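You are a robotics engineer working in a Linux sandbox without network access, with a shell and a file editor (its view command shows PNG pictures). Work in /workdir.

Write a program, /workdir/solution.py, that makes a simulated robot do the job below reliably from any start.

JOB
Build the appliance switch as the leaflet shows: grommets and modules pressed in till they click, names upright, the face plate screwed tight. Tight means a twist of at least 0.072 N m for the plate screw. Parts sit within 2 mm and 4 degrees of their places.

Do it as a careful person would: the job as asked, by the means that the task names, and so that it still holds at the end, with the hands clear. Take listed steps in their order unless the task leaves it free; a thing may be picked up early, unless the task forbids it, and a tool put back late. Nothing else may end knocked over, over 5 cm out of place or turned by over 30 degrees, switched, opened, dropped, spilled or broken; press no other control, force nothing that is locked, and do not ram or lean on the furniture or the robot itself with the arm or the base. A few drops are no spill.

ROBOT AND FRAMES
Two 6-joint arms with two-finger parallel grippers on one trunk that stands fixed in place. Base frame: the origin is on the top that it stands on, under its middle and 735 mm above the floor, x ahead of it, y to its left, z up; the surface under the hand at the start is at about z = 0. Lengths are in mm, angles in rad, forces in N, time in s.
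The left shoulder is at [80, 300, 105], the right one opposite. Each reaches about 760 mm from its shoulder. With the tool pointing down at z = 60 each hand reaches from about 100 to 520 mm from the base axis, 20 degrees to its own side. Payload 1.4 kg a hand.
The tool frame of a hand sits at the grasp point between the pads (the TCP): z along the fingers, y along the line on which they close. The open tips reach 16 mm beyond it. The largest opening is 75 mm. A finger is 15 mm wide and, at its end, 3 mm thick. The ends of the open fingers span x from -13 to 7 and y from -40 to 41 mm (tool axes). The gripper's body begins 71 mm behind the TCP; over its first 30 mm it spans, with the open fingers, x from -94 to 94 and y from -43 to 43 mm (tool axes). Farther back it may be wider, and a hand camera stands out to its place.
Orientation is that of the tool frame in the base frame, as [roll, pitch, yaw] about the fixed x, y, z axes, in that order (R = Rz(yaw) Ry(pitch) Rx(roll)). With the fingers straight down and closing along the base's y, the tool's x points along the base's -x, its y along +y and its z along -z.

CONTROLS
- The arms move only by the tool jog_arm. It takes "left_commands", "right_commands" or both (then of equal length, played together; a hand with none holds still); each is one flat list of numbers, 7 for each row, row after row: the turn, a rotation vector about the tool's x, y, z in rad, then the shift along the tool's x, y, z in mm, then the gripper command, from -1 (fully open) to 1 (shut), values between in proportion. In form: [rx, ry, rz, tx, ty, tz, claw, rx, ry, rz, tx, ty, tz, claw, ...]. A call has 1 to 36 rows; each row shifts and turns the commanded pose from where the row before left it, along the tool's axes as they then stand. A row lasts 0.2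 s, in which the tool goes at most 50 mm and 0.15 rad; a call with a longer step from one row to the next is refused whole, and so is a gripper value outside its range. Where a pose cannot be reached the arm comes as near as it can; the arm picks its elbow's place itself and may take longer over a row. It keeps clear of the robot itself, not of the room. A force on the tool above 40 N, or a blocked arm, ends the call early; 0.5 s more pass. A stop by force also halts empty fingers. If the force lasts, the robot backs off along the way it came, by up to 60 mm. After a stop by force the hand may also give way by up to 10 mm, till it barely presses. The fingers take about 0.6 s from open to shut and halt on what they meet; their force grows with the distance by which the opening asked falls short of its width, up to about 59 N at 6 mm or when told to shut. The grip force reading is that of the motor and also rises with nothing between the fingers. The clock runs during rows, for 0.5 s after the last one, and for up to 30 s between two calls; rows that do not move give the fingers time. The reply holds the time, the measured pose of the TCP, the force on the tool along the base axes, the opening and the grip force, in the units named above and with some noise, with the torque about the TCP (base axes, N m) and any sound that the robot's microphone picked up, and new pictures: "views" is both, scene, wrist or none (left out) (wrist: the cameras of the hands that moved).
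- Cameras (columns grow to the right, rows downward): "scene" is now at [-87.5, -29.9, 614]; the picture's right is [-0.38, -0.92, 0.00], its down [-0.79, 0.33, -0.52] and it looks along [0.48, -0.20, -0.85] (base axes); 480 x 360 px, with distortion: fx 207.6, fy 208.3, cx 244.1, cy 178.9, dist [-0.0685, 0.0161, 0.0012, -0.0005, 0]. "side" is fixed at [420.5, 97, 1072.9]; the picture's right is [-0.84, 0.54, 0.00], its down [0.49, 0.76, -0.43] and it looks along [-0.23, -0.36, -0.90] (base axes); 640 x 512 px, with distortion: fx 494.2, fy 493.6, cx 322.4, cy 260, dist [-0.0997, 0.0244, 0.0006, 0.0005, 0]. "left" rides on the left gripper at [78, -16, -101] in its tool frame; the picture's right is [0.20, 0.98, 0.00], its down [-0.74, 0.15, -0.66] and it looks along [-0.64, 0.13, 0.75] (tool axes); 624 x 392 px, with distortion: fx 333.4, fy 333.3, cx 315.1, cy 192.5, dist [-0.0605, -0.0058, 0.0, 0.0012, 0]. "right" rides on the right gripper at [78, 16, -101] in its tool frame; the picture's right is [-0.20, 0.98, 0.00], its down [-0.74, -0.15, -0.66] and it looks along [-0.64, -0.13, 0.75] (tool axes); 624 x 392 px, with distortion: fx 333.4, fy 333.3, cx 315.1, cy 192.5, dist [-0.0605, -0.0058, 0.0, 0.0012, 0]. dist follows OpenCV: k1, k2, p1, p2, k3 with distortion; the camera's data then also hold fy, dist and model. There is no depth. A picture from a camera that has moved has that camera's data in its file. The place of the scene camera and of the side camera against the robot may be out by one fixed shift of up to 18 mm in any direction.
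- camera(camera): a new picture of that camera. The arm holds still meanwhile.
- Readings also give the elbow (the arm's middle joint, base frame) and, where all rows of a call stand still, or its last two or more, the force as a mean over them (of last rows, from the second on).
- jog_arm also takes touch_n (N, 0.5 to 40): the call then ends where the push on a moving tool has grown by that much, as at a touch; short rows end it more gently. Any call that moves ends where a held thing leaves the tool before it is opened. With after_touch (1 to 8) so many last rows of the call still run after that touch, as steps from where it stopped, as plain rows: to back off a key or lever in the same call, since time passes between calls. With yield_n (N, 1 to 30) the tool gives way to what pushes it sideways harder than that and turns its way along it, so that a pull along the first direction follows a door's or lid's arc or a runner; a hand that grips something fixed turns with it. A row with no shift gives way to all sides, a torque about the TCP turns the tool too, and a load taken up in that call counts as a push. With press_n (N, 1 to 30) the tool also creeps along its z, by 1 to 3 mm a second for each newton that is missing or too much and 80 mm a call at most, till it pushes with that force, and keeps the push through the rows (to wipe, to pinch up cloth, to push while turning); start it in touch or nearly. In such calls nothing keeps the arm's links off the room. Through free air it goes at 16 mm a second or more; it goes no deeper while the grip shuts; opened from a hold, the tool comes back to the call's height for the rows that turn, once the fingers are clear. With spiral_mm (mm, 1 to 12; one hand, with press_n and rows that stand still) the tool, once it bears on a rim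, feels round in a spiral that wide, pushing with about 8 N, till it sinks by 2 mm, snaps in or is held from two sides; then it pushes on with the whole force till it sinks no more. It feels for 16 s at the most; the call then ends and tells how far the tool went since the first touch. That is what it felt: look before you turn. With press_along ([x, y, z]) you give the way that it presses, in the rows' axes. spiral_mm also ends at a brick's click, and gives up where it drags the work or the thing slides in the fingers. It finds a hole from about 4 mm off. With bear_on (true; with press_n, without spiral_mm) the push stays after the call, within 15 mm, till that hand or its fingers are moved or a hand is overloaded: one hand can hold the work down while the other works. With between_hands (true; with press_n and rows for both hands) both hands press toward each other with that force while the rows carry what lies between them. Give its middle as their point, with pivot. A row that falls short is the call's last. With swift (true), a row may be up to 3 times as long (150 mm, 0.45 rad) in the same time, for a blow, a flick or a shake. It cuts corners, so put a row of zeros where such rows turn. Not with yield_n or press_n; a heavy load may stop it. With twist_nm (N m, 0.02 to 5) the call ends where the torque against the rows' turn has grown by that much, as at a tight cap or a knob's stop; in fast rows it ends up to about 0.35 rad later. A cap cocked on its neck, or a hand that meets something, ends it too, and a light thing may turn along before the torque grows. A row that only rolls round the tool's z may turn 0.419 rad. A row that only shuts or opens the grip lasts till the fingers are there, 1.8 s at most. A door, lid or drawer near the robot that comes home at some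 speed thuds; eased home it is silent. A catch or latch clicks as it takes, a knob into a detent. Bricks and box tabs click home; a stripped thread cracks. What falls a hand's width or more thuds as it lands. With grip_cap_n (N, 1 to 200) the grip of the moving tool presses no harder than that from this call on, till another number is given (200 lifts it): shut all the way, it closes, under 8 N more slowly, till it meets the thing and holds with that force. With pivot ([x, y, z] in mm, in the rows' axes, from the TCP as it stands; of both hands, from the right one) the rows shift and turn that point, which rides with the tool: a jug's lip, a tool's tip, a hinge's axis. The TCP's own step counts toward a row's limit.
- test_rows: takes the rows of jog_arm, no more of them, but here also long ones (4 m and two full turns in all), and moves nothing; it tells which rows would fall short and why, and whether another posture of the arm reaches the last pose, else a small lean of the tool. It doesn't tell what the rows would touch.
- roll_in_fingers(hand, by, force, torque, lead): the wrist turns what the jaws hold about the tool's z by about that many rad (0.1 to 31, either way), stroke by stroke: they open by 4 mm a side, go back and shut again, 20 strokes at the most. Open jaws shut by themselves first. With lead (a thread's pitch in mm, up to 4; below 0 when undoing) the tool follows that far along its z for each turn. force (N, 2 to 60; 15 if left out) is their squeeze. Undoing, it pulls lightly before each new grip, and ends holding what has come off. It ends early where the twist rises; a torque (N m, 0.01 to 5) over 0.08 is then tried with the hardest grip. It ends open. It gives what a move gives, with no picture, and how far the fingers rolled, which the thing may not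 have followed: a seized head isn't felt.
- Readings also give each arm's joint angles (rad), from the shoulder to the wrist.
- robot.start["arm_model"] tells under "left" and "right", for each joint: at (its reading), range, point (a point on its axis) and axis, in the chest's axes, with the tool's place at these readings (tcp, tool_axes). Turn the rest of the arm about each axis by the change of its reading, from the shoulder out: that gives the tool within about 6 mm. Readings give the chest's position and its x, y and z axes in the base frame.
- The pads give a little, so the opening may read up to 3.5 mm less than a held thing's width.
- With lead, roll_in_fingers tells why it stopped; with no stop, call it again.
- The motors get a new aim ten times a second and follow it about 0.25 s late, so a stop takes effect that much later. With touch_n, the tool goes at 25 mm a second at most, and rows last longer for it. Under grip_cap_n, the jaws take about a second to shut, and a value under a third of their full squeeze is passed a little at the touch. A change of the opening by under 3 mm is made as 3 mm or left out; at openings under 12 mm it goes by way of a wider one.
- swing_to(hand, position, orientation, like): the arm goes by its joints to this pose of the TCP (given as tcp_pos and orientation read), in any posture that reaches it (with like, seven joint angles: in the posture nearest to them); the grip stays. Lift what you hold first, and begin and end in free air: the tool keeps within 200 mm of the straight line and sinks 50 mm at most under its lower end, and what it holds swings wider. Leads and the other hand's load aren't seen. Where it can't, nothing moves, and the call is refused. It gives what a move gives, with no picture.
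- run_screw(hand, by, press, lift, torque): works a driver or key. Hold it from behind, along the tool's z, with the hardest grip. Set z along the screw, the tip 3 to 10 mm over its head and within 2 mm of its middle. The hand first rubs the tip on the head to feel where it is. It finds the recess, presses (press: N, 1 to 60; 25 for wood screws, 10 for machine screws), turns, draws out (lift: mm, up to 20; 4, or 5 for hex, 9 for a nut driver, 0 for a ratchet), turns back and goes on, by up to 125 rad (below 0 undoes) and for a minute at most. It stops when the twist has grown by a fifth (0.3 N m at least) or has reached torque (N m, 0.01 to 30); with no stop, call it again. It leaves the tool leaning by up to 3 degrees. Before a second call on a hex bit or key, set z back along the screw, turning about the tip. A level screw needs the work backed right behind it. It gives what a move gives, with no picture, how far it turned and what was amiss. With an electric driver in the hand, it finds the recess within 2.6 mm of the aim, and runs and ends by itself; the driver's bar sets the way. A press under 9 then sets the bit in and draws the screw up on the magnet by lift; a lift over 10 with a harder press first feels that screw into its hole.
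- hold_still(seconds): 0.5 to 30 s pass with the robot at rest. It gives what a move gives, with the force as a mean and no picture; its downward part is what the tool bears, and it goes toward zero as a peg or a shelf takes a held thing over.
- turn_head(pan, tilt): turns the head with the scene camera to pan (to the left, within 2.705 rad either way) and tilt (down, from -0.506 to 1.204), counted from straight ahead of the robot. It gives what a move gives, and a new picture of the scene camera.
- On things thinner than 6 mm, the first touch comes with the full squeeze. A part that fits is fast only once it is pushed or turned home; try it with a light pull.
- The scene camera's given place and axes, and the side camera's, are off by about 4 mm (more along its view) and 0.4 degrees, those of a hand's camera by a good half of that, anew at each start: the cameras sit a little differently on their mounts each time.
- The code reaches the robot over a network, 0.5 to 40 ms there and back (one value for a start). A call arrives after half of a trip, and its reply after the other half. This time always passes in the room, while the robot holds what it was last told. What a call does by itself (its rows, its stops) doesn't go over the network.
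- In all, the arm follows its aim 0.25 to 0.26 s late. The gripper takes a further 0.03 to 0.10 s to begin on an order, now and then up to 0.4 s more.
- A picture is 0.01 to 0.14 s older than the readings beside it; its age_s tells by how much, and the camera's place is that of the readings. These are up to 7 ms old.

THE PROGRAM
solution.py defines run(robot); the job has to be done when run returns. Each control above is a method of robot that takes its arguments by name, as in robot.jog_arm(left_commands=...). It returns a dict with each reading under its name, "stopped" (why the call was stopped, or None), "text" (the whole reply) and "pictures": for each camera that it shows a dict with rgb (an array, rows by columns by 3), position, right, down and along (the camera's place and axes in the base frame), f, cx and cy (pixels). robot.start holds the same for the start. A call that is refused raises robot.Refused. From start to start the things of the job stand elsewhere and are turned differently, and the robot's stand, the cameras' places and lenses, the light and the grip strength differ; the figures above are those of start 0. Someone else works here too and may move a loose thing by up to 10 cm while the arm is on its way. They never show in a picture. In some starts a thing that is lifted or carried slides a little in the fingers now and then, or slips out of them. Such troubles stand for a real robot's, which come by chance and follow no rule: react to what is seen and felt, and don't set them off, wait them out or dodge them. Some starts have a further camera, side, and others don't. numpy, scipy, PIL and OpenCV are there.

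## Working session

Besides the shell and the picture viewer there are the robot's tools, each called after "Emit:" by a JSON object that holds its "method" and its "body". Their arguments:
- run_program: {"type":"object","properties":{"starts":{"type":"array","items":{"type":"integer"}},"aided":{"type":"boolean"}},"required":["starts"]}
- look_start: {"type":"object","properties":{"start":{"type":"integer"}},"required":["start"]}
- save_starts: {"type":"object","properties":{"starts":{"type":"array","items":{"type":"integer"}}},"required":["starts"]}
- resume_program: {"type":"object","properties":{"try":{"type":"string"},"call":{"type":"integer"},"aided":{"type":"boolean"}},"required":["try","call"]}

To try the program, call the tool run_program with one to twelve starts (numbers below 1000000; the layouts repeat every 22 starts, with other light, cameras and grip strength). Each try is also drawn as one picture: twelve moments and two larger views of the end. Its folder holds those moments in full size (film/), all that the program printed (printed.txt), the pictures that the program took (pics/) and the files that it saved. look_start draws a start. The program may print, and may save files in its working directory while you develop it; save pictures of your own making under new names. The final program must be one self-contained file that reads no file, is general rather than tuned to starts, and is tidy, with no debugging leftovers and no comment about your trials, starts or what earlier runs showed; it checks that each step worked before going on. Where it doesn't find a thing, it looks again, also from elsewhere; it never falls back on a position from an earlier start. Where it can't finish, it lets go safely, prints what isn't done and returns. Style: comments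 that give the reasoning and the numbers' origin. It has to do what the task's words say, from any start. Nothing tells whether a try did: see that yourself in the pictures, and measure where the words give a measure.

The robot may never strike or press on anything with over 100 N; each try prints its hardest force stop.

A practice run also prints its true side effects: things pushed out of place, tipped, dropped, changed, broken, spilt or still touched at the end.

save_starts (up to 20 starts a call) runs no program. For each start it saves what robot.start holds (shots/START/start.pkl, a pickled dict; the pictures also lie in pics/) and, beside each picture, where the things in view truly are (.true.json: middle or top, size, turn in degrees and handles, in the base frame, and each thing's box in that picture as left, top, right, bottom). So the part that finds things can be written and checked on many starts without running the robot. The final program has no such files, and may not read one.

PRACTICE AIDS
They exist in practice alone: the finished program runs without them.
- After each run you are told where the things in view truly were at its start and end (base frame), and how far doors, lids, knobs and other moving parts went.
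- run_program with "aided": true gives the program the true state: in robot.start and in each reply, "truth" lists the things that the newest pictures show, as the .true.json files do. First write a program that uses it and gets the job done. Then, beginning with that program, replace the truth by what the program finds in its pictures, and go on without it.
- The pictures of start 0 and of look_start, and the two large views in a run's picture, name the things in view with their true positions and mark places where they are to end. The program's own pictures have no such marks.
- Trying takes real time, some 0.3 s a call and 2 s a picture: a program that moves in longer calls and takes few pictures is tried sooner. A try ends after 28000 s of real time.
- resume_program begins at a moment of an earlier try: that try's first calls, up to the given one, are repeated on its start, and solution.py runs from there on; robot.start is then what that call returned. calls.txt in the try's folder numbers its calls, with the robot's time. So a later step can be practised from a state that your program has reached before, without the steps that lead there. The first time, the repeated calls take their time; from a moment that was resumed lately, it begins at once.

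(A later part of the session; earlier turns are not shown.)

```bash
cd /workdir; mkdir -p v; cat > summ.py <<'E'
import pickle, json, glob, os
for s in sorted(int(x) for x in os.listdir('shots')):
    d=pickle.load(open(f'shots/{s}/start.pkl','rb'))
    t=json.load(open(f'shots/{s}/pics/000_scene.true.json'))
    print('== start',s,list(d['pictures']), 'L',d['left_tcp_pos'],'R',d['right_tcp_pos'],d['head pan, tilt'], d['chest position'], d['pictures']['scene']['position'])
    print('   '+'; '.join(f"{x['name'].replace(' switch module','')} {[int(c) for c in x['centre']]} {int(x['yaw'])}" for x in t['things']))
E
python3 summ.py
```

```text
== start 0 ['scene', 'right', 'left', 'side'] L [392.6, 294.8, 118.7] R [190.6, -629.6, 117.0] [-0.391, 1.021] [0.0, 0.0, 104.9] [-87.5 -29.9 614. ]
   grid yoke [147, -56, 22] -100; grid yoke [224, -70, 22] -100; face plate [349, -92, 22] -100; cable grommet [335, -464, 8] -77; cable grommet [274, -518, 8] -63; oven [326, -525, 17] -88; hob [182, -574, 17] -104; hood [322, -610, 17] -99; boiling tap [181, -350, 17] -89; fridge [234, -668, 17] -106; freezer [253, -584, 17] -104; dishwasher [178, -419, 17] -100; wine cooler [255, -462, 17] -103; leg socket [356, 243, 28] -90; levelling foot [465, 243, 21] -90; socket block [310, 243, 9] -90
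== start 1 ['scene', 'right', 'left', 'side'] L [398.6, 295.0, 115.7] R [190.1, -629.7, 117.2] [-0.431, 1.108] [0.1, -0.0, 104.9] [-95.4 -29.7 607.3]
   grid yoke [234, -94, 22] -91; grid yoke [312, -96, 22] -91; face plate [439, -99, 22] -91; cable grommet [363, -447, 8] -115; cable grommet [390, -538, 8] -60; oven [304, -522, 17] -82; hob [170, -509, 17] -85; hood [340, -665, 17] -89; boiling tap [193, -451, 17] -56; fridge [112, -559, 17] -108; freezer [325, -614, 17] -70; dishwasher [243, -533, 17] -92; wine cooler [272, -456, 17] -85; leg socket [356, 243, 28] -90; levelling foot [465, 243, 21] -90; socket block [310, 243, 9] -90
== start 2 ['scene', 'right', 'left', 'side'] L [397.3, 294.5, 114.8] R [189.3, -628.7, 117.4] [-0.593, 0.84] [0.1, -0.2, 104.9] [-84.1 -51.3 629.5]
   grid yoke [231, -61, 22] -95; grid yoke [309, -68, 22] -95; face plate [435, -80, 22] -95; cable grommet [355, -454, 8] -118; cable grommet [367, -529, 8] -89; oven [299, -499, 17] -99; hob [178, -482, 17] -104; hood [368, -639, 17] -69; boiling tap [192, -431, 17] -118; fridge [193, -596, 17] -104; freezer [259, -594, 17] -90; dishwasher [237, -515, 17] -95; wine cooler [297, -453, 17] -85; leg socket [356, 243, 28] -90; levelling foot [465, 243, 21] -90; socket block [310, 243, 9] -90
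== start 3 ['scene', 'right', 'left', 'side'] L [400.8, 294.4, 104.6] R [188.7, -628.0, 118.5] [-0.48, 0.869] [0.0, -0.0, 105.0] [-80.5 -41.3 626.8]
   grid yoke [191, -59, 22] -93; grid yoke [269, -62, 22] -93; face plate [396, -68, 22] -93; cable grommet [372, -468, 8] -104; cable grommet [320, -558, 8] -120; oven [313, -498, 17] -99; hob [175, -574, 17] -96; hood [390, -597, 17] -104; boiling tap [196, -400, 17] -58; fridge [254, -661, 17] -87; freezer [204, -453, 17] -106; dishwasher [172, -513, 17] -125; wine cooler [318, -447, 17] -78; leg socket [356, 243, 28] -90; levelling foot [465, 243, 21] -90; socket block [310, 243, 9] -90
== start 4 ['scene', 'right', 'left', 'side'] L [398.7, 295.3, 114.3] R [189.4, -627.6, 116.9] [-0.349, 1.04] [-0.0, -0.2, 105.0] [-87.7 -26.3 612.5]
   grid yoke [157, -119, 22] -82; grid yoke [234, -109, 22] -82; face plate [360, -91, 22] -82; cable grommet [390, -454, 8] -69; cable grommet [379, -519, 8] -90; oven [329, -518, 17] -103; hob [154, -497, 17] -74; hood [398, -641, 17] -88; boiling tap [189, -418, 17] -124; fridge [242, -577, 17] -85; freezer [358, -586, 17] -66; dishwasher [250, -451, 17] -87; wine cooler [322, -449, 17] -100; leg socket [356, 243, 28] -90; levelling foot [465, 243, 21] -90; socket block [310, 243, 9] -90
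== start 5 ['scene', 'right', 'left', 'side'] L [398.0, 294.0, 115.5] R [190.2, -629.0, 117.6] [-0.529, 0.942] [0.0, 0.1, 105.2] [-87.1 -42.6 620.3]
   grid yoke [165, -57, 22] -98; grid yoke [242, -69, 22] -98; face plate [368, -87, 22] -98; cable grommet [353, -442, 8] -98; cable grommet [398, -478, 8] -100; oven [339, -499, 17] -96; hob [142, -494, 17] -90; hood [360, -675, 17] -99; boiling tap [169, -426, 17] -109; fridge [302, -640, 17] -98; freezer [317, -578, 17] -75; dishwasher [252, -548, 17] -69; wine cooler [293, -448, 17] -78; leg socket [356, 243, 28] -90; levelling foot [465, 243, 21] -90; socket block [310, 243, 9] -90
== start 6 ['scene', 'right', 'left', 'side'] L [398.2, 294.7, 116.1] R [189.8, -630.1, 117.8] [-0.721, 0.983] [-0.0, -0.1, 105.1] [-98.8 -53.7 617. ]
   grid yoke [171, -64, 22] -93; grid yoke [249, -69, 22] -93; face plate [375, -76, 22] -93; cable grommet [402, -461, 8] -79; cable grommet [384, -511, 8] -84; oven [386, -557, 17] -97; hob [121, -514, 17] -119; hood [211, -569, 17] -60; boiling tap [163, -352, 17] -59; fridge [153, -590, 17] -91; freezer [319, -599, 17] -96; dishwasher [304, -505, 17] -109; wine cooler [327, -456, 17] -103; leg socket [356, 243, 28] -90; levelling foot [465, 243, 21] -90; socket block [310, 243, 9] -90
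== start 7 ['scene', 'right', 'left', 'side'] L [396.3, 294.7, 116.0] R [189.8, -630.1, 117.5] [-0.621, 1.025] [-0.1, 0.0, 105.0] [-96.5 -45.5 613.6]
   grid yoke [178, -97, 22] -87; grid yoke [255, -92, 22] -87; face plate [382, -85, 22] -87; cable grommet [398, -461, 8] -95; cable grommet [390, -513, 8] -90; oven [341, -517, 17] -95; hob [213, -575, 17] -91; hood [378, -608, 17] -68; boiling tap [186, -368, 17] -83; fridge [272, -643, 17] -129; freezer [312, -590, 17] -95; dishwasher [185, -501, 17] -100; wine cooler [293, -457, 17] -73; leg socket [356, 243, 28] -90; levelling foot [465, 243, 21] -90; socket block [310, 243, 9] -90
== start 8 ['scene', 'right', 'left', 'side'] L [396.8, 294.4, 114.9] R [189.6, -628.6, 117.4] [-0.691, 0.869] [-0.0, -0.2, 104.9] [-91.  -57.1 626.7]
   grid yoke [214, -59, 22] -98; grid yoke [291, -69, 22] -98; face plate [417, -86, 22] -98; cable grommet [408, -469, 8] -92; cable grommet [408, -520, 8] -114; oven [342, -519, 17] -84; hob [252, -569, 17] -63; hood [353, -667, 17] -121; boiling tap [159, -365, 17] -84; fridge [143, -602, 17] -75; freezer [399, -580, 17] -96; dishwasher [179, -505, 17] -68; wine cooler [297, -466, 17] -111; plate screw [475, -546, 21] -72; leg socket [356, 243, 28] -90; levelling foot [465, 243, 21] -90
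== start 9 ['scene', 'right', 'left', 'side'] L [396.7, 294.6, 115.2] R [86.3, -641.6, 115.5] [-0.611, 1.091] [-0.1, -0.0, 105.1] [-100.5  -41.7  608.7]
   grid yoke [187, -91, 22] -85; grid yoke [265, -85, 22] -85; face plate [392, -75, 22] -85; cable grommet [398, -441, 8] -86; cable grommet [385, -495, 8] -86; oven [328, -517, 17] -104; hob [182, -582, 17] -113; hood [306, -639, 17] -106; boiling tap [141, -389, 17] -84; fridge [225, -637, 17] -122; freezer [295, -584, 17] -61; dishwasher [176, -463, 17] -112; wine cooler [278, -462, 17] -85; plate screw [453, -461, 21] -86; plate screw [456, -501, 21] -86; leg socket [356, 243, 28] -90
== start 10 ['scene', 'right', 'left', 'side'] L [397.9, 295.0, 116.5] R [189.0, -628.7, 118.0] [-0.543, 0.944] [0.1, 0.1, 105.1] [-87.8 -43.6 620.3]
   grid yoke [169, -83, 22] -87; grid yoke [247, -79, 22] -87; face plate [374, -73, 22] -87; cable grommet [388, -456, 8] -105; cable grommet [389, -528, 8] -102; oven [298, -515, 17] -58; hob [169, -540, 17] -110; hood [338, -675, 17] -103; boiling tap [185, -420, 17] -109; fridge [237, -579, 17] -121; freezer [357, -604, 17] -73; dishwasher [227, -484, 17] -88; wine cooler [306, -442, 17] -89; leg socket [356, 243, 28] -90; levelling foot [465, 243, 21] -90; socket block [310, 243, 9] -90
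== start 11 ['scene', 'right', 'left', 'side'] L [398.7, 295.4, 115.1] R [190.7, -629.8, 116.7] [-0.789, 0.949] [-0.0, 0.1, 104.9] [-100.8  -59.5  619.8]
   grid yoke [187, -98, 22] -90; grid yoke [265, -99, 22] -90; face plate [392, -100, 22] -90; cable grommet [352, -447, 8] -85; cable grommet [392, -528, 8] -83; oven [307, -511, 17] -77; hob [256, -575, 17] -85; hood [393, -592, 17] -103; boiling tap [182, -467, 17] -78; fridge [208, -647, 17] -94; freezer [335, -571, 17] -101; dishwasher [220, -517, 17] -80; wine cooler [272, -445, 17] -82; leg socket [356, 243, 28] -90; levelling foot [465, 243, 21] -90; socket block [310, 243, 9] -90
== start 12 ['scene', 'right', 'left', 'side'] L [392.7, 294.2, 116.0] R [188.2, -629.0, 116.6] [-0.6, 1.042] [-0.0, -0.0, 105.0] [-96.8 -43.3 612.3]
   grid yoke [228, -92, 22] -89; grid yoke [306, -90, 22] -89; face plate [433, -87, 22] -89; cable grommet [398, -465, 8] -94; cable grommet [395, -511, 8] -94; oven [198, -372, 17] -93; hob [127, -530, 17] -81; hood [354, -639, 17] -70; boiling tap [182, -450, 17] -62; fridge [216, -604, 17] -51; freezer [337, -512, 17] -79; dishwasher [292, -562, 17] -75; wine cooler [311, -443, 17] -88; leg socket [356, 243, 28] -90; levelling foot [465, 243, 21] -90; socket block [310, 243, 9] -90
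== start 13 ['scene', 'right', 'left', 'side'] L [398.8, 294.5, 115.8] R [189.4, -630.7, 117.9] [-0.672, 0.949] [-0.1, 0.0, 104.9] [-94.3 -52.2 619.7]
   grid yoke [162, -90, 22] -87; grid yoke [240, -86, 22] -87; face plate [366, -81, 22] -87; cable grommet [340, -466, 8] -124; cable grommet [435, -510, 8] -122; oven [336, -518, 17] -82; hob [142, -519, 17] -64; hood [318, -637, 17] -78; boiling tap [183, -373, 17] -88; fridge [191, -595, 17] -99; freezer [294, -583, 17] -75; dishwasher [279, -532, 17] -89; wine cooler [254, -480, 17] -114; leg socket [356, 243, 28] -90; levelling foot [465, 243, 21] -90; socket block [310, 243, 9] -90
== start 14 ['scene', 'right', 'left', 'side'] L [398.8, 294.6, 114.5] R [187.5, -628.4, 117.4] [-0.506, 1.018] [0.0, -0.1, 105.0] [-91.2 -38.1 614.2]
   grid yoke [105, -62, 22] -98; grid yoke [182, -73, 22] -98; face plate [308, -92, 22] -98; cable grommet [390, -455, 8] -90; cable grommet [364, -508, 8] -81; oven [311, -504, 17] -98; hob [163, -523, 17] -67; hood [325, -630, 17] -70; boiling tap [172, -332, 17] -84; fridge [148, -619, 17] -57; freezer [246, -467, 17] -99; dishwasher [186, -399, 17] -99; wine cooler [328, -446, 17] -88; leg socket [356, 243, 28] -90; levelling foot [465, 243, 21] -90; socket block [310, 243, 9] -90
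== start 15 ['scene', 'right', 'left', 'side'] L [397.7, 294.4, 115.3] R [187.7, -629.2, 117.9] [-0.581, 0.922] [0.2, -0.1, 104.9] [-88.1 -47.1 622.1]
   grid yoke [111, -110, 22] -84; grid yoke [188, -102, 22] -84; face plate [315, -89, 22] -84; cable grommet [343, -452, 8] -102; cable grommet [378, -515, 8] -57; oven [316, -501, 17] -84; hob [180, -590, 17] -105; hood [277, -665, 17] -88; boiling tap [202, -362, 17] -94; fridge [113, -583, 17] -108; freezer [177, -486, 17] -90; dishwasher [290, -557, 17] -111; wine cooler [284, -443, 17] -93; leg socket [356, 243, 28] -90; levelling foot [465, 243, 21] -90; socket block [310, 243, 9] -90
== start 16 ['scene', 'right', 'left', 'side'] L [395.9, 294.5, 115.8] R [189.8, -629.7, 117.6] [-0.602, 1.021] [0.0, -0.0, 105.0] [-95.4 -44.4 613.9]
   grid yoke [179, -84, 22] -92; grid yoke [257, -87, 22] -92; face plate [384, -91, 22] -92; cable grommet [386, -453, 8] -100; cable grommet [390, -513, 8] -90; oven [295, -518, 17] -82; hob [177, -494, 17] -55; hood [197, -561, 17] -85; boiling tap [186, -401, 17] -68; fridge [375, -611, 17] -79; freezer [382, -559, 17] -92; dishwasher [256, -467, 17] -77; wine cooler [328, -472, 17] -102; leg socket [356, 243, 28] -90; levelling foot [465, 243, 21] -90; socket block [310, 243, 9] -90
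== start 17 ['scene', 'right', 'left', 'side'] L [396.9, 294.8, 114.6] R [188.2, -628.0, 118.5] [-0.632, 1.117] [0.3, 0.0, 105.2] [-103.2  -41.5  606.7]
   grid yoke [152, -59, 22] -100; grid yoke [229, -72, 22] -100; face plate [354, -93, 22] -100; cable grommet [290, -454, 8] -89; cable grommet [366, -451, 8] -103; oven [297, -510, 17] -106; hob [190, -555, 17] -92; hood [402, -612, 17] -88; boiling tap [183, -369, 17] -100; fridge [160, -615, 17] -125; freezer [412, -562, 17] -55; dishwasher [184, -479, 17] -88; wine cooler [201, -420, 17] -89; plate screw [500, -505, 21] -109; leg socket [356, 243, 28] -90; levelling foot [465, 243, 21] -90
== start 18 ['scene', 'right', 'left', 'side'] L [396.5, 294.7, 124.8] R [160.3, -539.0, 120.7] [-0.468, 0.873] [0.0, 0.0, 105.2] [-80.3 -40.3 626.4]
   grid yoke [191, -99, 22] -91; grid yoke [269, -100, 22] -91; face plate [396, -102, 22] -91; cable grommet [385, -457, 8] -93; cable grommet [399, -515, 8] -61; oven [334, -508, 17] -105; hob [178, -585, 17] -53; hood [411, -567, 17] -98; boiling tap [160, -353, 17] -103; fridge [253, -623, 17] -80; freezer [400, -612, 17] -97; dishwasher [196, -409, 17] -119; wine cooler [290, -456, 17] -69; plate screw [458, -495, 21] -96; leg socket [356, 243, 28] -90; levelling foot [465, 243, 21] -90
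== start 19 ['scene', 'right', 'left', 'side'] L [397.2, 294.3, 115.3] R [188.9, -629.5, 118.3] [-0.646, 0.977] [0.1, 0.0, 105.0] [-94.7 -49.3 617.4]
   grid yoke [182, -102, 22] -90; grid yoke [260, -102, 22] -90; face plate [387, -103, 22] -90; cable grommet [354, -448, 8] -115; cable grommet [384, -521, 8] -107; oven [296, -503, 17] -90; hob [134, -477, 17] -61; hood [319, -669, 17] -72; boiling tap [181, -356, 17] -62; fridge [197, -620, 17] -92; freezer [364, -597, 17] -55; dishwasher [299, -581, 17] -74; wine cooler [225, -445, 17] -124; leg socket [356, 243, 28] -90; levelling foot [465, 243, 21] -90; socket block [310, 243, 9] -90
== start 20 ['scene', 'right', 'left', 'side'] L [397.0, 294.6, 119.2] R [85.6, -642.3, 125.4] [-0.478, 0.983] [-0.1, -0.1, 104.9] [-87.6 -37.5 617. ]
   grid yoke [175, -88, 22] -90; grid yoke [253, -89, 22] -90; face plate [380, -90, 22] -90; cable grommet [429, -449, 8] -112; cable grommet [425, -506, 8] -115; oven [187, -419, 17] -90; hob [182, -543, 17] -102; hood [302, -652, 17] -104; boiling tap [233, -470, 17] -90; fridge [143, -593, 17] -107; freezer [308, -516, 17] -104; dishwasher [117, -418, 17] -105; wine cooler [305, -440, 17] -94; leg socket [356, 243, 28] -90; levelling foot [465, 243, 21] -90; socket block [310, 243, 9] -90
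== start 21 ['scene', 'right', 'left', 'side'] L [393.9, 294.1, 116.2] R [188.8, -628.8, 118.3] [-0.422, 0.958] [0.1, -0.1, 105.0] [-84.1 -34.1 619. ]
   grid yoke [128, -94, 22] -87; grid yoke [206, -90, 22] -87; face plate [333, -83, 22] -87; cable grommet [415, -440, 8] -94; cable grommet [420, -524, 8] -67; oven [339, -512, 17] -87; hob [157, -478, 17] -86; hood [341, -658, 17] -100; boiling tap [163, -405, 17] -68; fridge [190, -560, 17] -107; freezer [273, -575, 17] -103; dishwasher [244, -473, 17] -58; wine cooler [335, -463, 17] -80; leg socket [356, 243, 28] -90; levelling foot [465, 243, 21] -90; socket block [310, 243, 9] -90
== start 22 ['scene', 'right', 'left', 'side'] L [392.7, 294.8, 118.7] R [190.3, -629.5, 117.2] [-0.52, 1.028] [0.3, -0.1, 104.9] [-92.5 -38.7 613.4]
   grid yoke [147, -56, 22] -100; grid yoke [224, -70, 22] -100; face plate [349, -92, 22] -100; cable grommet [335, -464, 8] -77; cable grommet [274, -518, 8] -63; oven [326, -525, 17] -88; hob [182, -574, 17] -104; hood [322, -610, 17] -99; boiling tap [181, -350, 17] -89; fridge [234, -668, 17] -106; freezer [253, -584, 17] -104; dishwasher [178, -419, 17] -100; wine cooler [255, -462, 17] -103; leg socket [356, 243, 28] -90; levelling foot [465, 243, 21] -90; socket block [310, 243, 9] -90
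== start 23 ['scene', 'right', 'left', 'side'] L [398.2, 295.1, 115.6] R [190.0, -629.9, 117.2] [-0.567, 1.03] [0.1, 0.1, 105.1] [-94.4 -41.7 613.2]
   grid yoke [234, -94, 22] -91; grid yoke [312, -96, 22] -91; face plate [439, -99, 22] -91; cable grommet [363, -447, 8] -115; cable grommet [390, -538, 8] -60; oven [304, -522, 17] -82; hob [170, -509, 17] -85; hood [340, -665, 17] -89; boiling tap [193, -451, 17] -56; fridge [112, -559, 17] -108; freezer [325, -614, 17] -70; dishwasher [243, -533, 17] -92; wine cooler [272, -456, 17] -85; leg socket [356, 243, 28] -90; levelling foot [465, 243, 21] -90; socket block [310, 243, 9] -90
== start 44 ['scene', 'right', 'left', 'side'] L [393.1, 294.5, 118.7] R [190.3, -629.5, 117.1] [-0.51, 1.091] [-0.1, -0.0, 105.1] [-96.7 -35.5 608.6]
   grid yoke [147, -56, 22] -100; grid yoke [224, -70, 22] -100; face plate [349, -92, 22] -100; cable grommet [335, -464, 8] -77; cable grommet [274, -518, 8] -63; oven [326, -525, 17] -88; hob [182, -574, 17] -104; hood [322, -610, 17] -99; boiling tap [181, -350, 17] -89; fridge [234, -668, 17] -106; freezer [253, -584, 17] -104; dishwasher [178, -419, 17] -100; wine cooler [255, -462, 17] -103; leg socket [356, 243, 28] -90; levelling foot [465, 243, 21] -90; socket block [310, 243, 9] -90
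== start 45 ['scene', 'right', 'left', 'side'] L [398.5, 295.0, 115.7] R [190.0, -629.7, 117.2] [-0.674, 1.026] [0.2, 0.1, 105.0] [-99.2 -48.6 613.4]
   grid yoke [234, -94, 22] -91; grid yoke [312, -96, 22] -91; face plate [439, -99, 22] -91; cable grommet [363, -447, 8] -115; cable grommet [390, -538, 8] -60; oven [304, -522, 17] -82; hob [170, -509, 17] -85; hood [340, -665, 17] -89; boiling tap [193, -451, 17] -56; fridge [112, -559, 17] -108; freezer [325, -614, 17] -70; dishwasher [243, -533, 17] -92; wine cooler [272, -456, 17] -85; leg socket [356, 243, 28] -90; levelling foot [465, 243, 21] -90; socket block [310, 243, 9] -90
```

```bash
cd /workdir; python3 -c "
import cv2,numpy as np
ims=[cv2.imread(f'shots/{s}/pics/000_scene.png') for s in range(22)]
for k in range(2):
    sub=ims[k*12:(k+1)*12]
    while len(sub)<12: sub.append(np.zeros_like(ims[0]))
    for i,im in enumerate(sub): cv2.putText(im,str(k*12+i),(5,25),0,0.9,(0,0,255),2)
    cv2.imwrite(f'v/scenes{k}.png',np.vstack([np.hstack(sub[r*4:r*4+4]) for r in range(3)]))
"
```

```text
(no output)
```

View /workdir/v/scenes0.png

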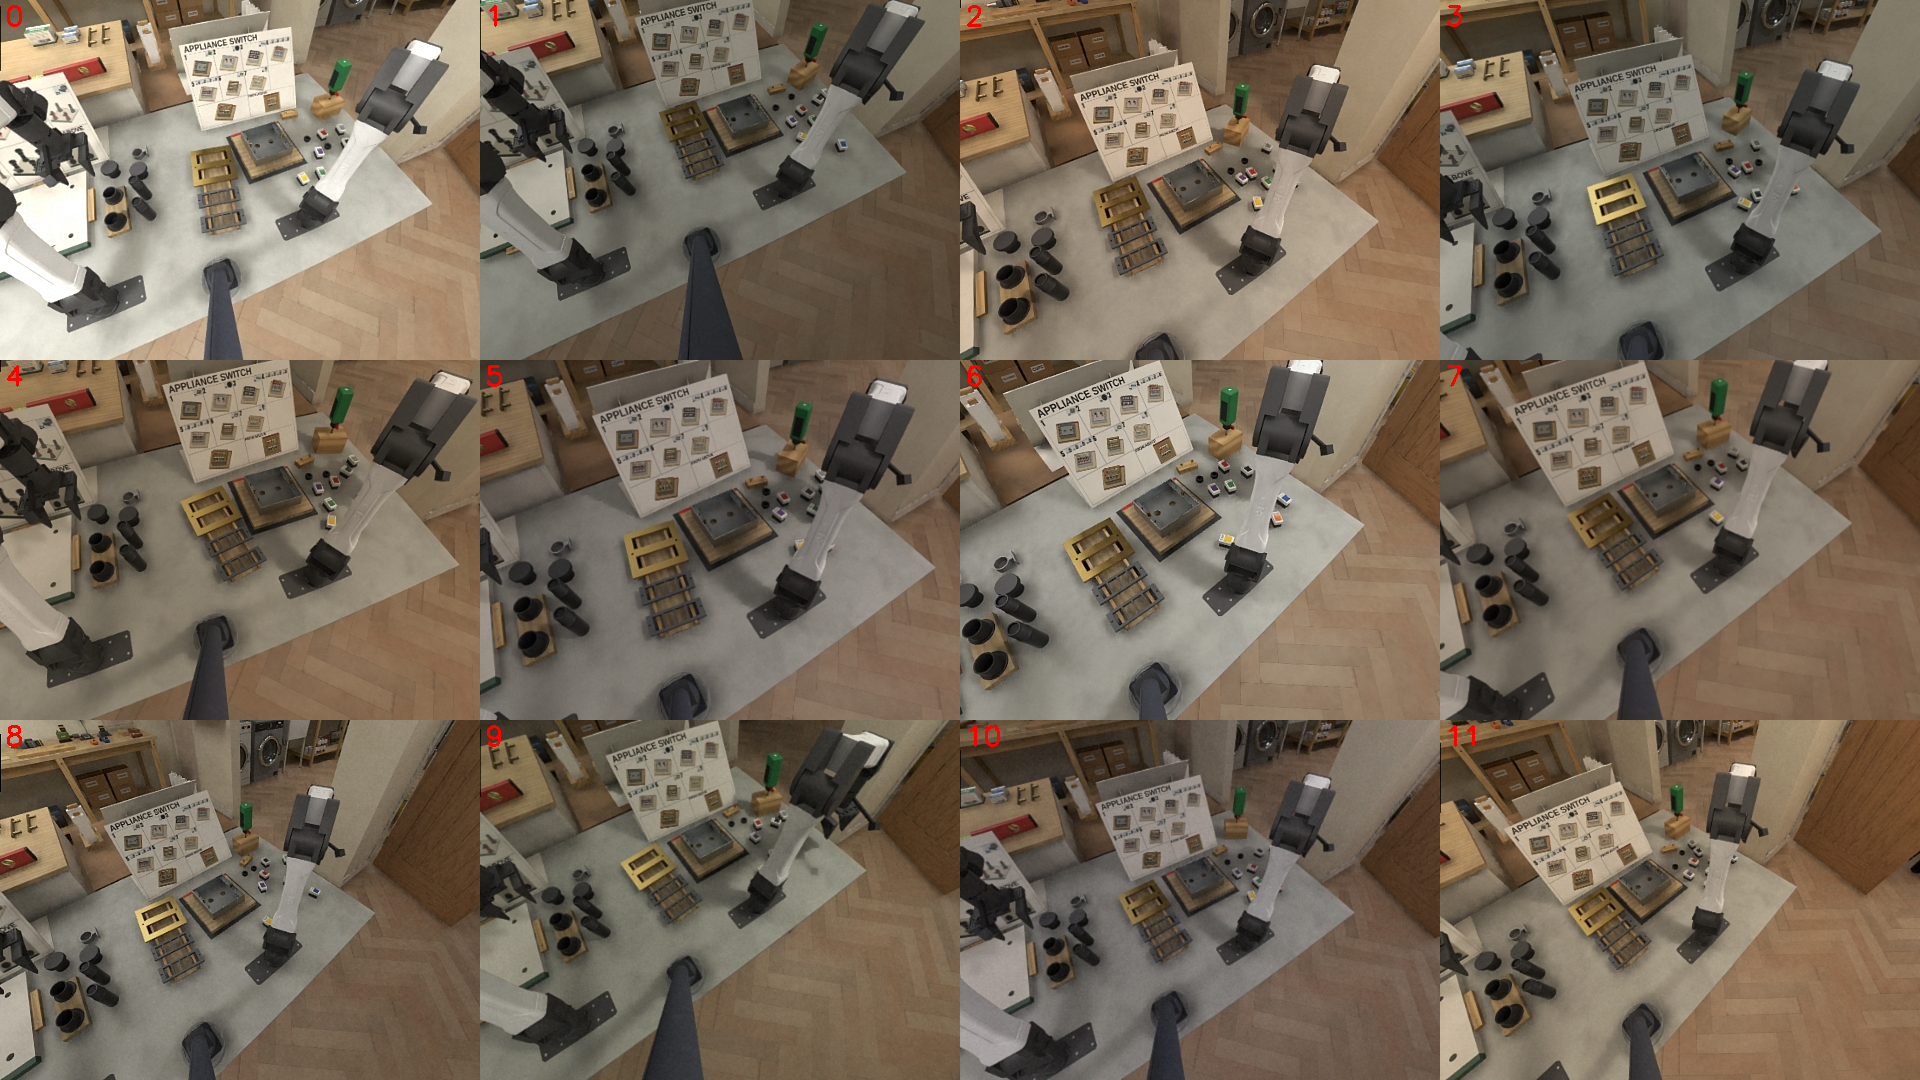

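```bash
cd /workdir; python3 -c "
import cv2,numpy as np
im=cv2.imread('shots/0/pics/000_side.png')
cv2.imwrite('v/a.png',cv2.resize(im[150:490,20:440],None,fx=3.5,fy=3.5,interpolation=cv2.INTER_CUBIC))
"
```

```text
(no output)
```

View /workdir/v/a.png

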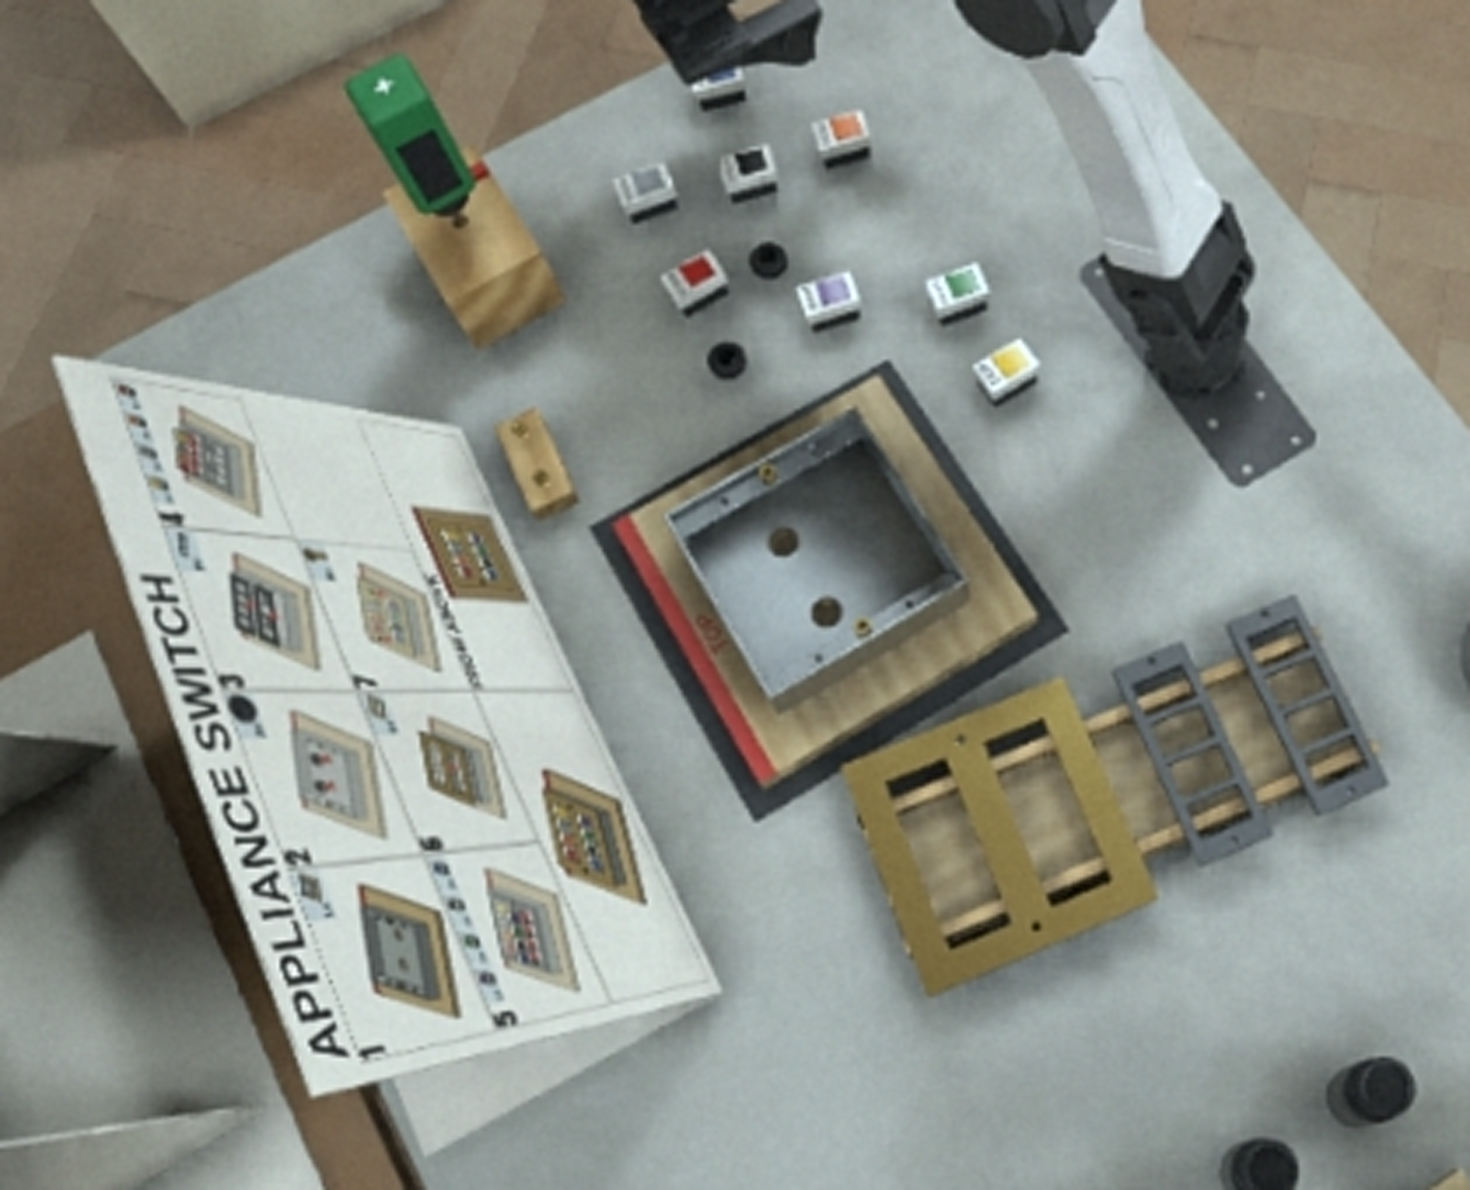

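```bash
cd /workdir; cat > geo.py <<'E'
import numpy as np, cv2, json, pickle
from scipy.spatial.transform import Rotation as Rot
def loadpic(path):
    d=json.load(open(path.replace('.png','.json')))
    d['rgb']=cv2.imread(path)[:,:,::-1].copy()
    for k in ('position','right','down','along','dist'): d[k]=np.array(d[k],float)
    return d
def K(p): return np.array([[p['f'],0,p['cx']],[0,p['fy'],p['cy']],[0,0,1.]])
def Rc(p): return np.array([p['right'],p['down'],p['along']]).T
def ray(p,uv):
    n=cv2.undistortPoints(np.array(uv,float).reshape(-1,1,2),K(p),np.array(p['dist'],float)).reshape(-1,2)
    return (np.c_[n,np.ones(len(n))])@Rc(p).T
def onz(p,uv,z):
    r=ray(p,uv); t=(z-p['position'][2])/r[:,2]
    return p['position']+r*t[:,None]
def proj(p,X):
    X=(np.array(X,float).reshape(-1,3)-p['position'])@Rc(p)
    return cv2.projectPoints(X,np.zeros(3),np.zeros(3),K(p),np.array(p['dist'],float))[0].reshape(-1,2)
def tri(ps,uvs):
    A=np.zeros((3,3));b=np.zeros(3)
    for p,uv in zip(ps,uvs):
        r=ray(p,uv)[0]; r/=np.linalg.norm(r); M=np.eye(3)-np.outer(r,r); A+=M; b+=M@p['position']
    return np.linalg.solve(A,b)
E
python3 -c "
from geo import *
a=loadpic('shots/0/pics/000_side.png'); b=loadpic('shots/0/pics/000_scene.png')
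f=lambda u,v:(u/3.5+20,v/3.5+150)
print('leaflet TL',tri([a,b],[f(312,1095),(177,37)]))
print('leaflet TR',tri([a,b],[f(55,357),(293,13)]))
print('leaflet BL',onz(a,f(720,992),0),'BR',onz(a,f(462,425),0))
print('driver top',tri([a,b],[f(385,85),(343,61)]))
for uv in [(667,515),(855,410),(965,580),(775,698)]: print('box',onz(a,f(*uv),50))
for uv in [(590,527),(888,362),(1068,630),(755,822)]: print('mat',onz(a,f(*uv),2))
print(onz(a,f(520,430),30),onz(a,f(542,478),30))
"

```

```text
leaflet TL [ 670.3366382  -105.12783966  301.21329588]
leaflet TR [ 641.09925594 -505.02062437  320.14534955]
leaflet BL [[ 531.07797524 -104.70590214    0.        ]] BR [[ 506.15335966 -529.65368383    0.        ]]
driver top [ 436.69325353 -618.81488875  238.16631075]
box [[ 416.20825289 -370.90144223   50.        ]]
box [[ 278.46199194 -370.03868203   50.        ]]
box [[ 278.7718114  -231.73225951   50.        ]]
box [[ 415.42986582 -229.27316857   50.        ]]
mat [[ 463.6561326  -413.01658675    2.        ]]
mat [[ 234.38079198 -411.38138881    2.        ]]
mat [[ 233.97992471 -182.42075909    2.        ]]
mat [[ 463.90909292 -182.26431731    2.        ]]
[[ 471.95983675 -487.45889129   30.        ]] [[ 474.31783067 -447.92947747   30.        ]]
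```

Emit:
{"method": "look_start", "body": {"start": 9}}

```text
time: 0.0
left_tcp_pos: [396.7, 294.6, 115.2]
left_orientation: [-3.131, -0.014, -3.14]
left_ft_force: [0.3, 0.4, 0.3]
left_torque: [0.02, 0.02, 0.03]
left_opening: 75.0
left_grip_force: 0.0
left_joint angles: [0.01, 0.438, 0.0, 1.33, 1.388, 1.56, 0.01]
left_elbow: [192.0, 299.1, 344.0]
right_tcp_pos: [86.3, -641.6, 115.5]
right_orientation: [3.124, 0.002, 3.132]
right_ft_force: [-0.1, -0.5, -0.2]
right_torque: [-0.02, -0.01, 0.0]
right_opening: 75.0
right_grip_force: 0.1
right_joint angles: [-1.37, 0.312, 0.0, 1.501, 1.346, 1.566, -1.361]
right_elbow: [79.9, -399.0, 356.1]
chest position: [-0.1, -0.0, 105.1]
chest axes: [[1.0, 0.0, 0.0], [0.0, 1.0, 0.0], [0.0, 0.0, 1.0]]
head pan, tilt: [-0.611, 1.091]
pictures: runs/003_start9/pics/000_scene.png, runs/003_start9/pics/000_right.png, runs/003_start9/pics/000_left.png, runs/003_start9/pics/000_side.png
```

View /workdir/runs/003_start9/pics/000_side.png

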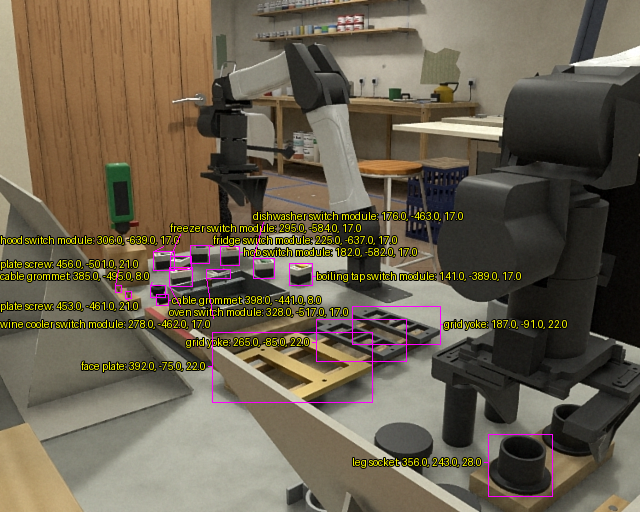

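```bash
cd /workdir; cat > solution.py <<'E'
import numpy as np, json, pickle
from scipy.spatial.transform import Rotation as Rot
DOWN=np.diag([-1.,1,-1])
def rpy(R): return list(Rot.from_matrix(R).as_euler('xyz'))
class A:
    def __init__(s,robot):
        s.r=robot; s.last=robot.start; s.claw=-1
    def pose(s):
        return np.array(s.last['right_tcp_pos']), Rot.from_euler('xyz',s.last['right_orientation']).as_matrix()
    def go(s,p,R,views='none',**kw):
        p0,R0=s.pose(); p=np.array(p,float)
        rv=Rot.from_matrix(R0.T@R).as_rotvec()
        n=int(max(1,np.ceil(np.linalg.norm(p-p0)/30),np.ceil(np.linalg.norm(rv)/0.12)))
        rows=[];Rk=R0
        for i in range(n):
            rows+=list(rv/n)+list(Rk.T@(p-p0)/n)+[s.claw]
            Rk=Rk@Rot.from_rotvec(rv/n).as_matrix()
        s.last=s.r.jog_arm(right_commands=[float(x) for x in rows],views=views,**kw)
        q,Q=s.pose()
        print('go',p,'->',q,np.degrees(Rot.from_matrix(Q@R.T).as_rotvec()).round(1),s.last['stopped'],s.last['right_ft_force'],s.last['right_joint angles'])
        return s.last
CAM=np.array([78,16,-101.])
CR=np.array([[-0.20,0.98,0],[-0.74,-0.15,-0.66],[-0.64,-0.13,0.75]]).T
def run(robot):
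    a=A(robot)
    np.set_printoptions(suppress=True,precision=1)
    print([ (t['name'],t['centre']) for t in robot.start.get('truth',[])] if isinstance(robot.start.get('truth'),list) else robot.start.get('truth'))
    r=a.go([250,-500,220],DOWN,views='both')
    print(r['text'])
    print(r.keys())
    r=a.go([350,-300,220],DOWN,views='both')
    Ry=lambda t:Rot.from_euler('y',t).as_matrix()
    Rz=lambda t:Rot.from_euler('z',t).as_matrix()
    r=a.go([420,-300,220],Ry(-0.3)@DOWN,views='wrist')
    r=a.go([480,-200,250],Ry(-0.3)@DOWN,views='wrist')
    r=a.go([480,-300,250],Ry(-0.3)@DOWN,views='wrist')
    r=a.go([480,-420,250],Ry(-0.3)@DOWN,views='wrist')
    r=a.go([460,-420,140],Ry(-0.3)@DOWN,views='wrist')
    r=a.go([460,-300,140],Ry(-0.3)@DOWN,views='wrist')
    r=a.go([460,-200,140],Ry(-0.3)@DOWN,views='wrist')
    r=a.go([350,-300,110],DOWN,views='wrist')
    print(r['text'])
    print(r.get('truth'))
E
```

```text
(no output)
```

Emit:
{"method": "run_program", "body": {"starts": [0], "aided": true}}

```text
start 0: the program ran to its end; ended at 14 s after 10 calls; force stops 0; side effects: none; picture: runs/004_start0/film.png
truly, at the start (base frame, mm): grid yoke middle [147.0, -56.0, 22.0], turned -100.0 degrees; grid yoke middle [224.0, -70.0, 22.0], turned -100.0 degrees; face plate middle [349.0, -92.0, 22.0], turned -100.0 degrees; cable grommet middle [335.0, -464.0, 8.0], turned -77.0 degrees; cable grommet middle [274.0, -518.0, 8.0], turned -63.0 degrees; oven switch module middle [326.0, -525.0, 17.0], turned -88.0 degrees; hob switch module middle [182.0, -574.0, 17.0], turned -104.0 degrees; hood switch module middle [322.0, -610.0, 17.0], turned -99.0 degrees; boiling tap switch module middle [181.0, -350.0, 17.0], turned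 -89.0 degrees; fridge switch module middle [234.0, -668.0, 17.0], turned -106.0 degrees; freezer switch module middle [253.0, -584.0, 17.0], turned -104.0 degrees; dishwasher switch module middle [178.0, -419.0, 17.0], turned -100.0 degrees; wine cooler switch module middle [255.0, -462.0, 17.0], turned -103.0 degrees; leg socket middle [356.0, 243.0, 28.0], turned -90.0 degrees; levelling foot middle [465.0, 243.0, 21.0], turned -90.0 degrees; socket block middle [310.0, 243.0, 9.0], turned -90.0 degrees
truly, at the end (base frame, mm): grid yoke middle [147.0, -56.0, 22.0], turned -100.0 degrees; grid yoke middle [224.0, -70.0, 22.0], turned -100.0 degrees; face plate middle [349.0, -92.0, 22.0], turned -100.0 degrees; cable grommet middle [335.0, -464.0, 8.0], turned -77.0 degrees; cable grommet middle [274.0, -518.0, 8.0], turned -63.0 degrees; oven switch module middle [326.0, -525.0, 17.0], turned -88.0 degrees; hob switch module middle [182.0, -574.0, 17.0], turned -104.0 degrees; hood switch module middle [322.0, -610.0, 17.0], turned -99.0 degrees; boiling tap switch module middle [181.0, -350.0, 17.0], turned -89.0 degrees; fridge switch module middle [234.0, -668.0, 17.0], turned -106.0 degrees; freezer switch module middle [253.0, -584.0, 17.0], turned -104.0 degrees; dishwasher switch module middle [178.0, -419.0, 17.0], turned -100.0 degrees; wine cooler switch module middle [255.0, -462.0, 17.0], turned -103.0 degrees; plate screw middle [478.0, -485.0, 21.0], turned -94.0 degrees; switch back box middle [355.0, -295.0, 31.0], turned -90.0 degrees; leg socket middle [356.0, 243.0, 28.0], turned -90.0 degrees
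359.0]
right joints allow a turn about the tool's z of: [2.094, -2.094]
chest position: [0.0, 0.0, 104.9]
chest axes: [[1.0, 0.0, 0.0], [0.0, 1.0, 0.0], [0.0, 0.0, 1.0]]
head pan, tilt: [-0.391, 1.021]
[{'name': 'grid yoke', 'centre': [147.0, -56.0, 22.0], 'size': [131.0, 48.0, 8.0], 'yaw': -100.0, 'tilt': 0, 'foot_top_z': [18.0, 26.0]}, {'name': 'grid yoke', 'centre': [224.0, -70.0, 22.0], 'size': [131.0, 48.0, 8.0], 'yaw': -100.0, 'tilt': 0, 'foot_top_z': [18.0, 26.0]}, {'name': 'face plate', 'centre': [349.0, -92.0, 22.0], 'size': [146.0, 146.0, 8.0], 'yaw': -100.0, 'tilt': 0, 'foot_top_z': [18.0, 26.0]}, {'name': 'cable grommet', 'centre': [335.0, -464.0, 8.0], 'size': [26.0, 26.0, 16.0], 'yaw': -77.0, 'tilt': 0, 'foot_top_z': [0.0, 16.0]}, {'name': 'cable grommet', 'centre': [274.0, -518.0, 8.0], 'size': [26.0, 26.0, 16.0], 'yaw': -63.0, 'tilt': 0, 'foot_top_z': [0.0, 16.0]}, {'name': 'oven switch module', 'centre': [326.0, -525.0, 17.0], 'size': [24.0, 38.0, 35.0], 'yaw': -88.0, 'tilt': 0, 'foot_top_z': [0.0, 35.0]}, {'name': 'hob switch module', 'centre': [182.0, -574.0, 17.0], 'size': [24.0, 38.0, 35.0], 'yaw': -104.0, 'tilt': 0, 'foot_top_z': [0.0, 35.0]}, {'name': 'hood switch module', 'centre': [322.0, -610.0, 17.0], 'size': [24.0, 38.0, 35.0], 'yaw': -99.0, 'tilt': 0, 'foot_top_z': [0.0, 35.0]}, {'name': 'boiling tap switch module', 'centre': [181.0, -350.0, 17.0], 'size': [24.0, 38.0, 35.0], 'yaw': -89.0, 'tilt': 0, 'foot_top_z': [0.0, 35.0]}, {'name': 'fridge switch module', 'centre': [234.0, -668.0, 17.0], 'size': [24.0, 38.0, 35.0], 'yaw': -106.0, 'tilt': 0, 'foot_top_z': [0.0, 35.0]}, {'name': 'freezer switch module', 'centre': [253.0, -584.0, 17.0], 'size': [24.0, 38.0, 35.0], 'yaw': -104.0, 'tilt': 0, 'foot_top_z': [0.0, 35.0]}, {'name': 'dishwasher switch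 module', 'centre': [178.0, -419.0, 17.0], 'size': [24.0, 38.0, 35.0], 'yaw': -100.0, 'tilt': 0, 'foot_top_z': [0.0, 35.0]}, {'name': 'wine cooler switch module', 'centre': [255.0, -462.0, 17.0], 'size': [24.0, 38.0, 35.0], 'yaw': -103.0, 'tilt': 0, 'foot_top_z': [0.0, 35.0]}, {'name': 'plate screw', 'centre': [478.0, -485.0, 21.0], 'size': [9.0, 9.0, 20.0], 'yaw': -94.0, 'tilt': 0, 'foot_top_z': [11.0, 31.0]}, {'name': 'switch back box', 'centre': [355.0, -295.0, 31.0], 'size': [200.0, 200.0, 58.0], 'yaw': -90.0, 'tilt': 0, 'foot_top_z': [2.0, 60.0]}, {'name': 'leg socket', 'centre': [356.0, 243.0, 28.0], 'size': [58.0, 58.0, 44.0], 'yaw': -90.0, 'tilt': 0, 'foot_top_z': [6.0, 50.0]}]
```

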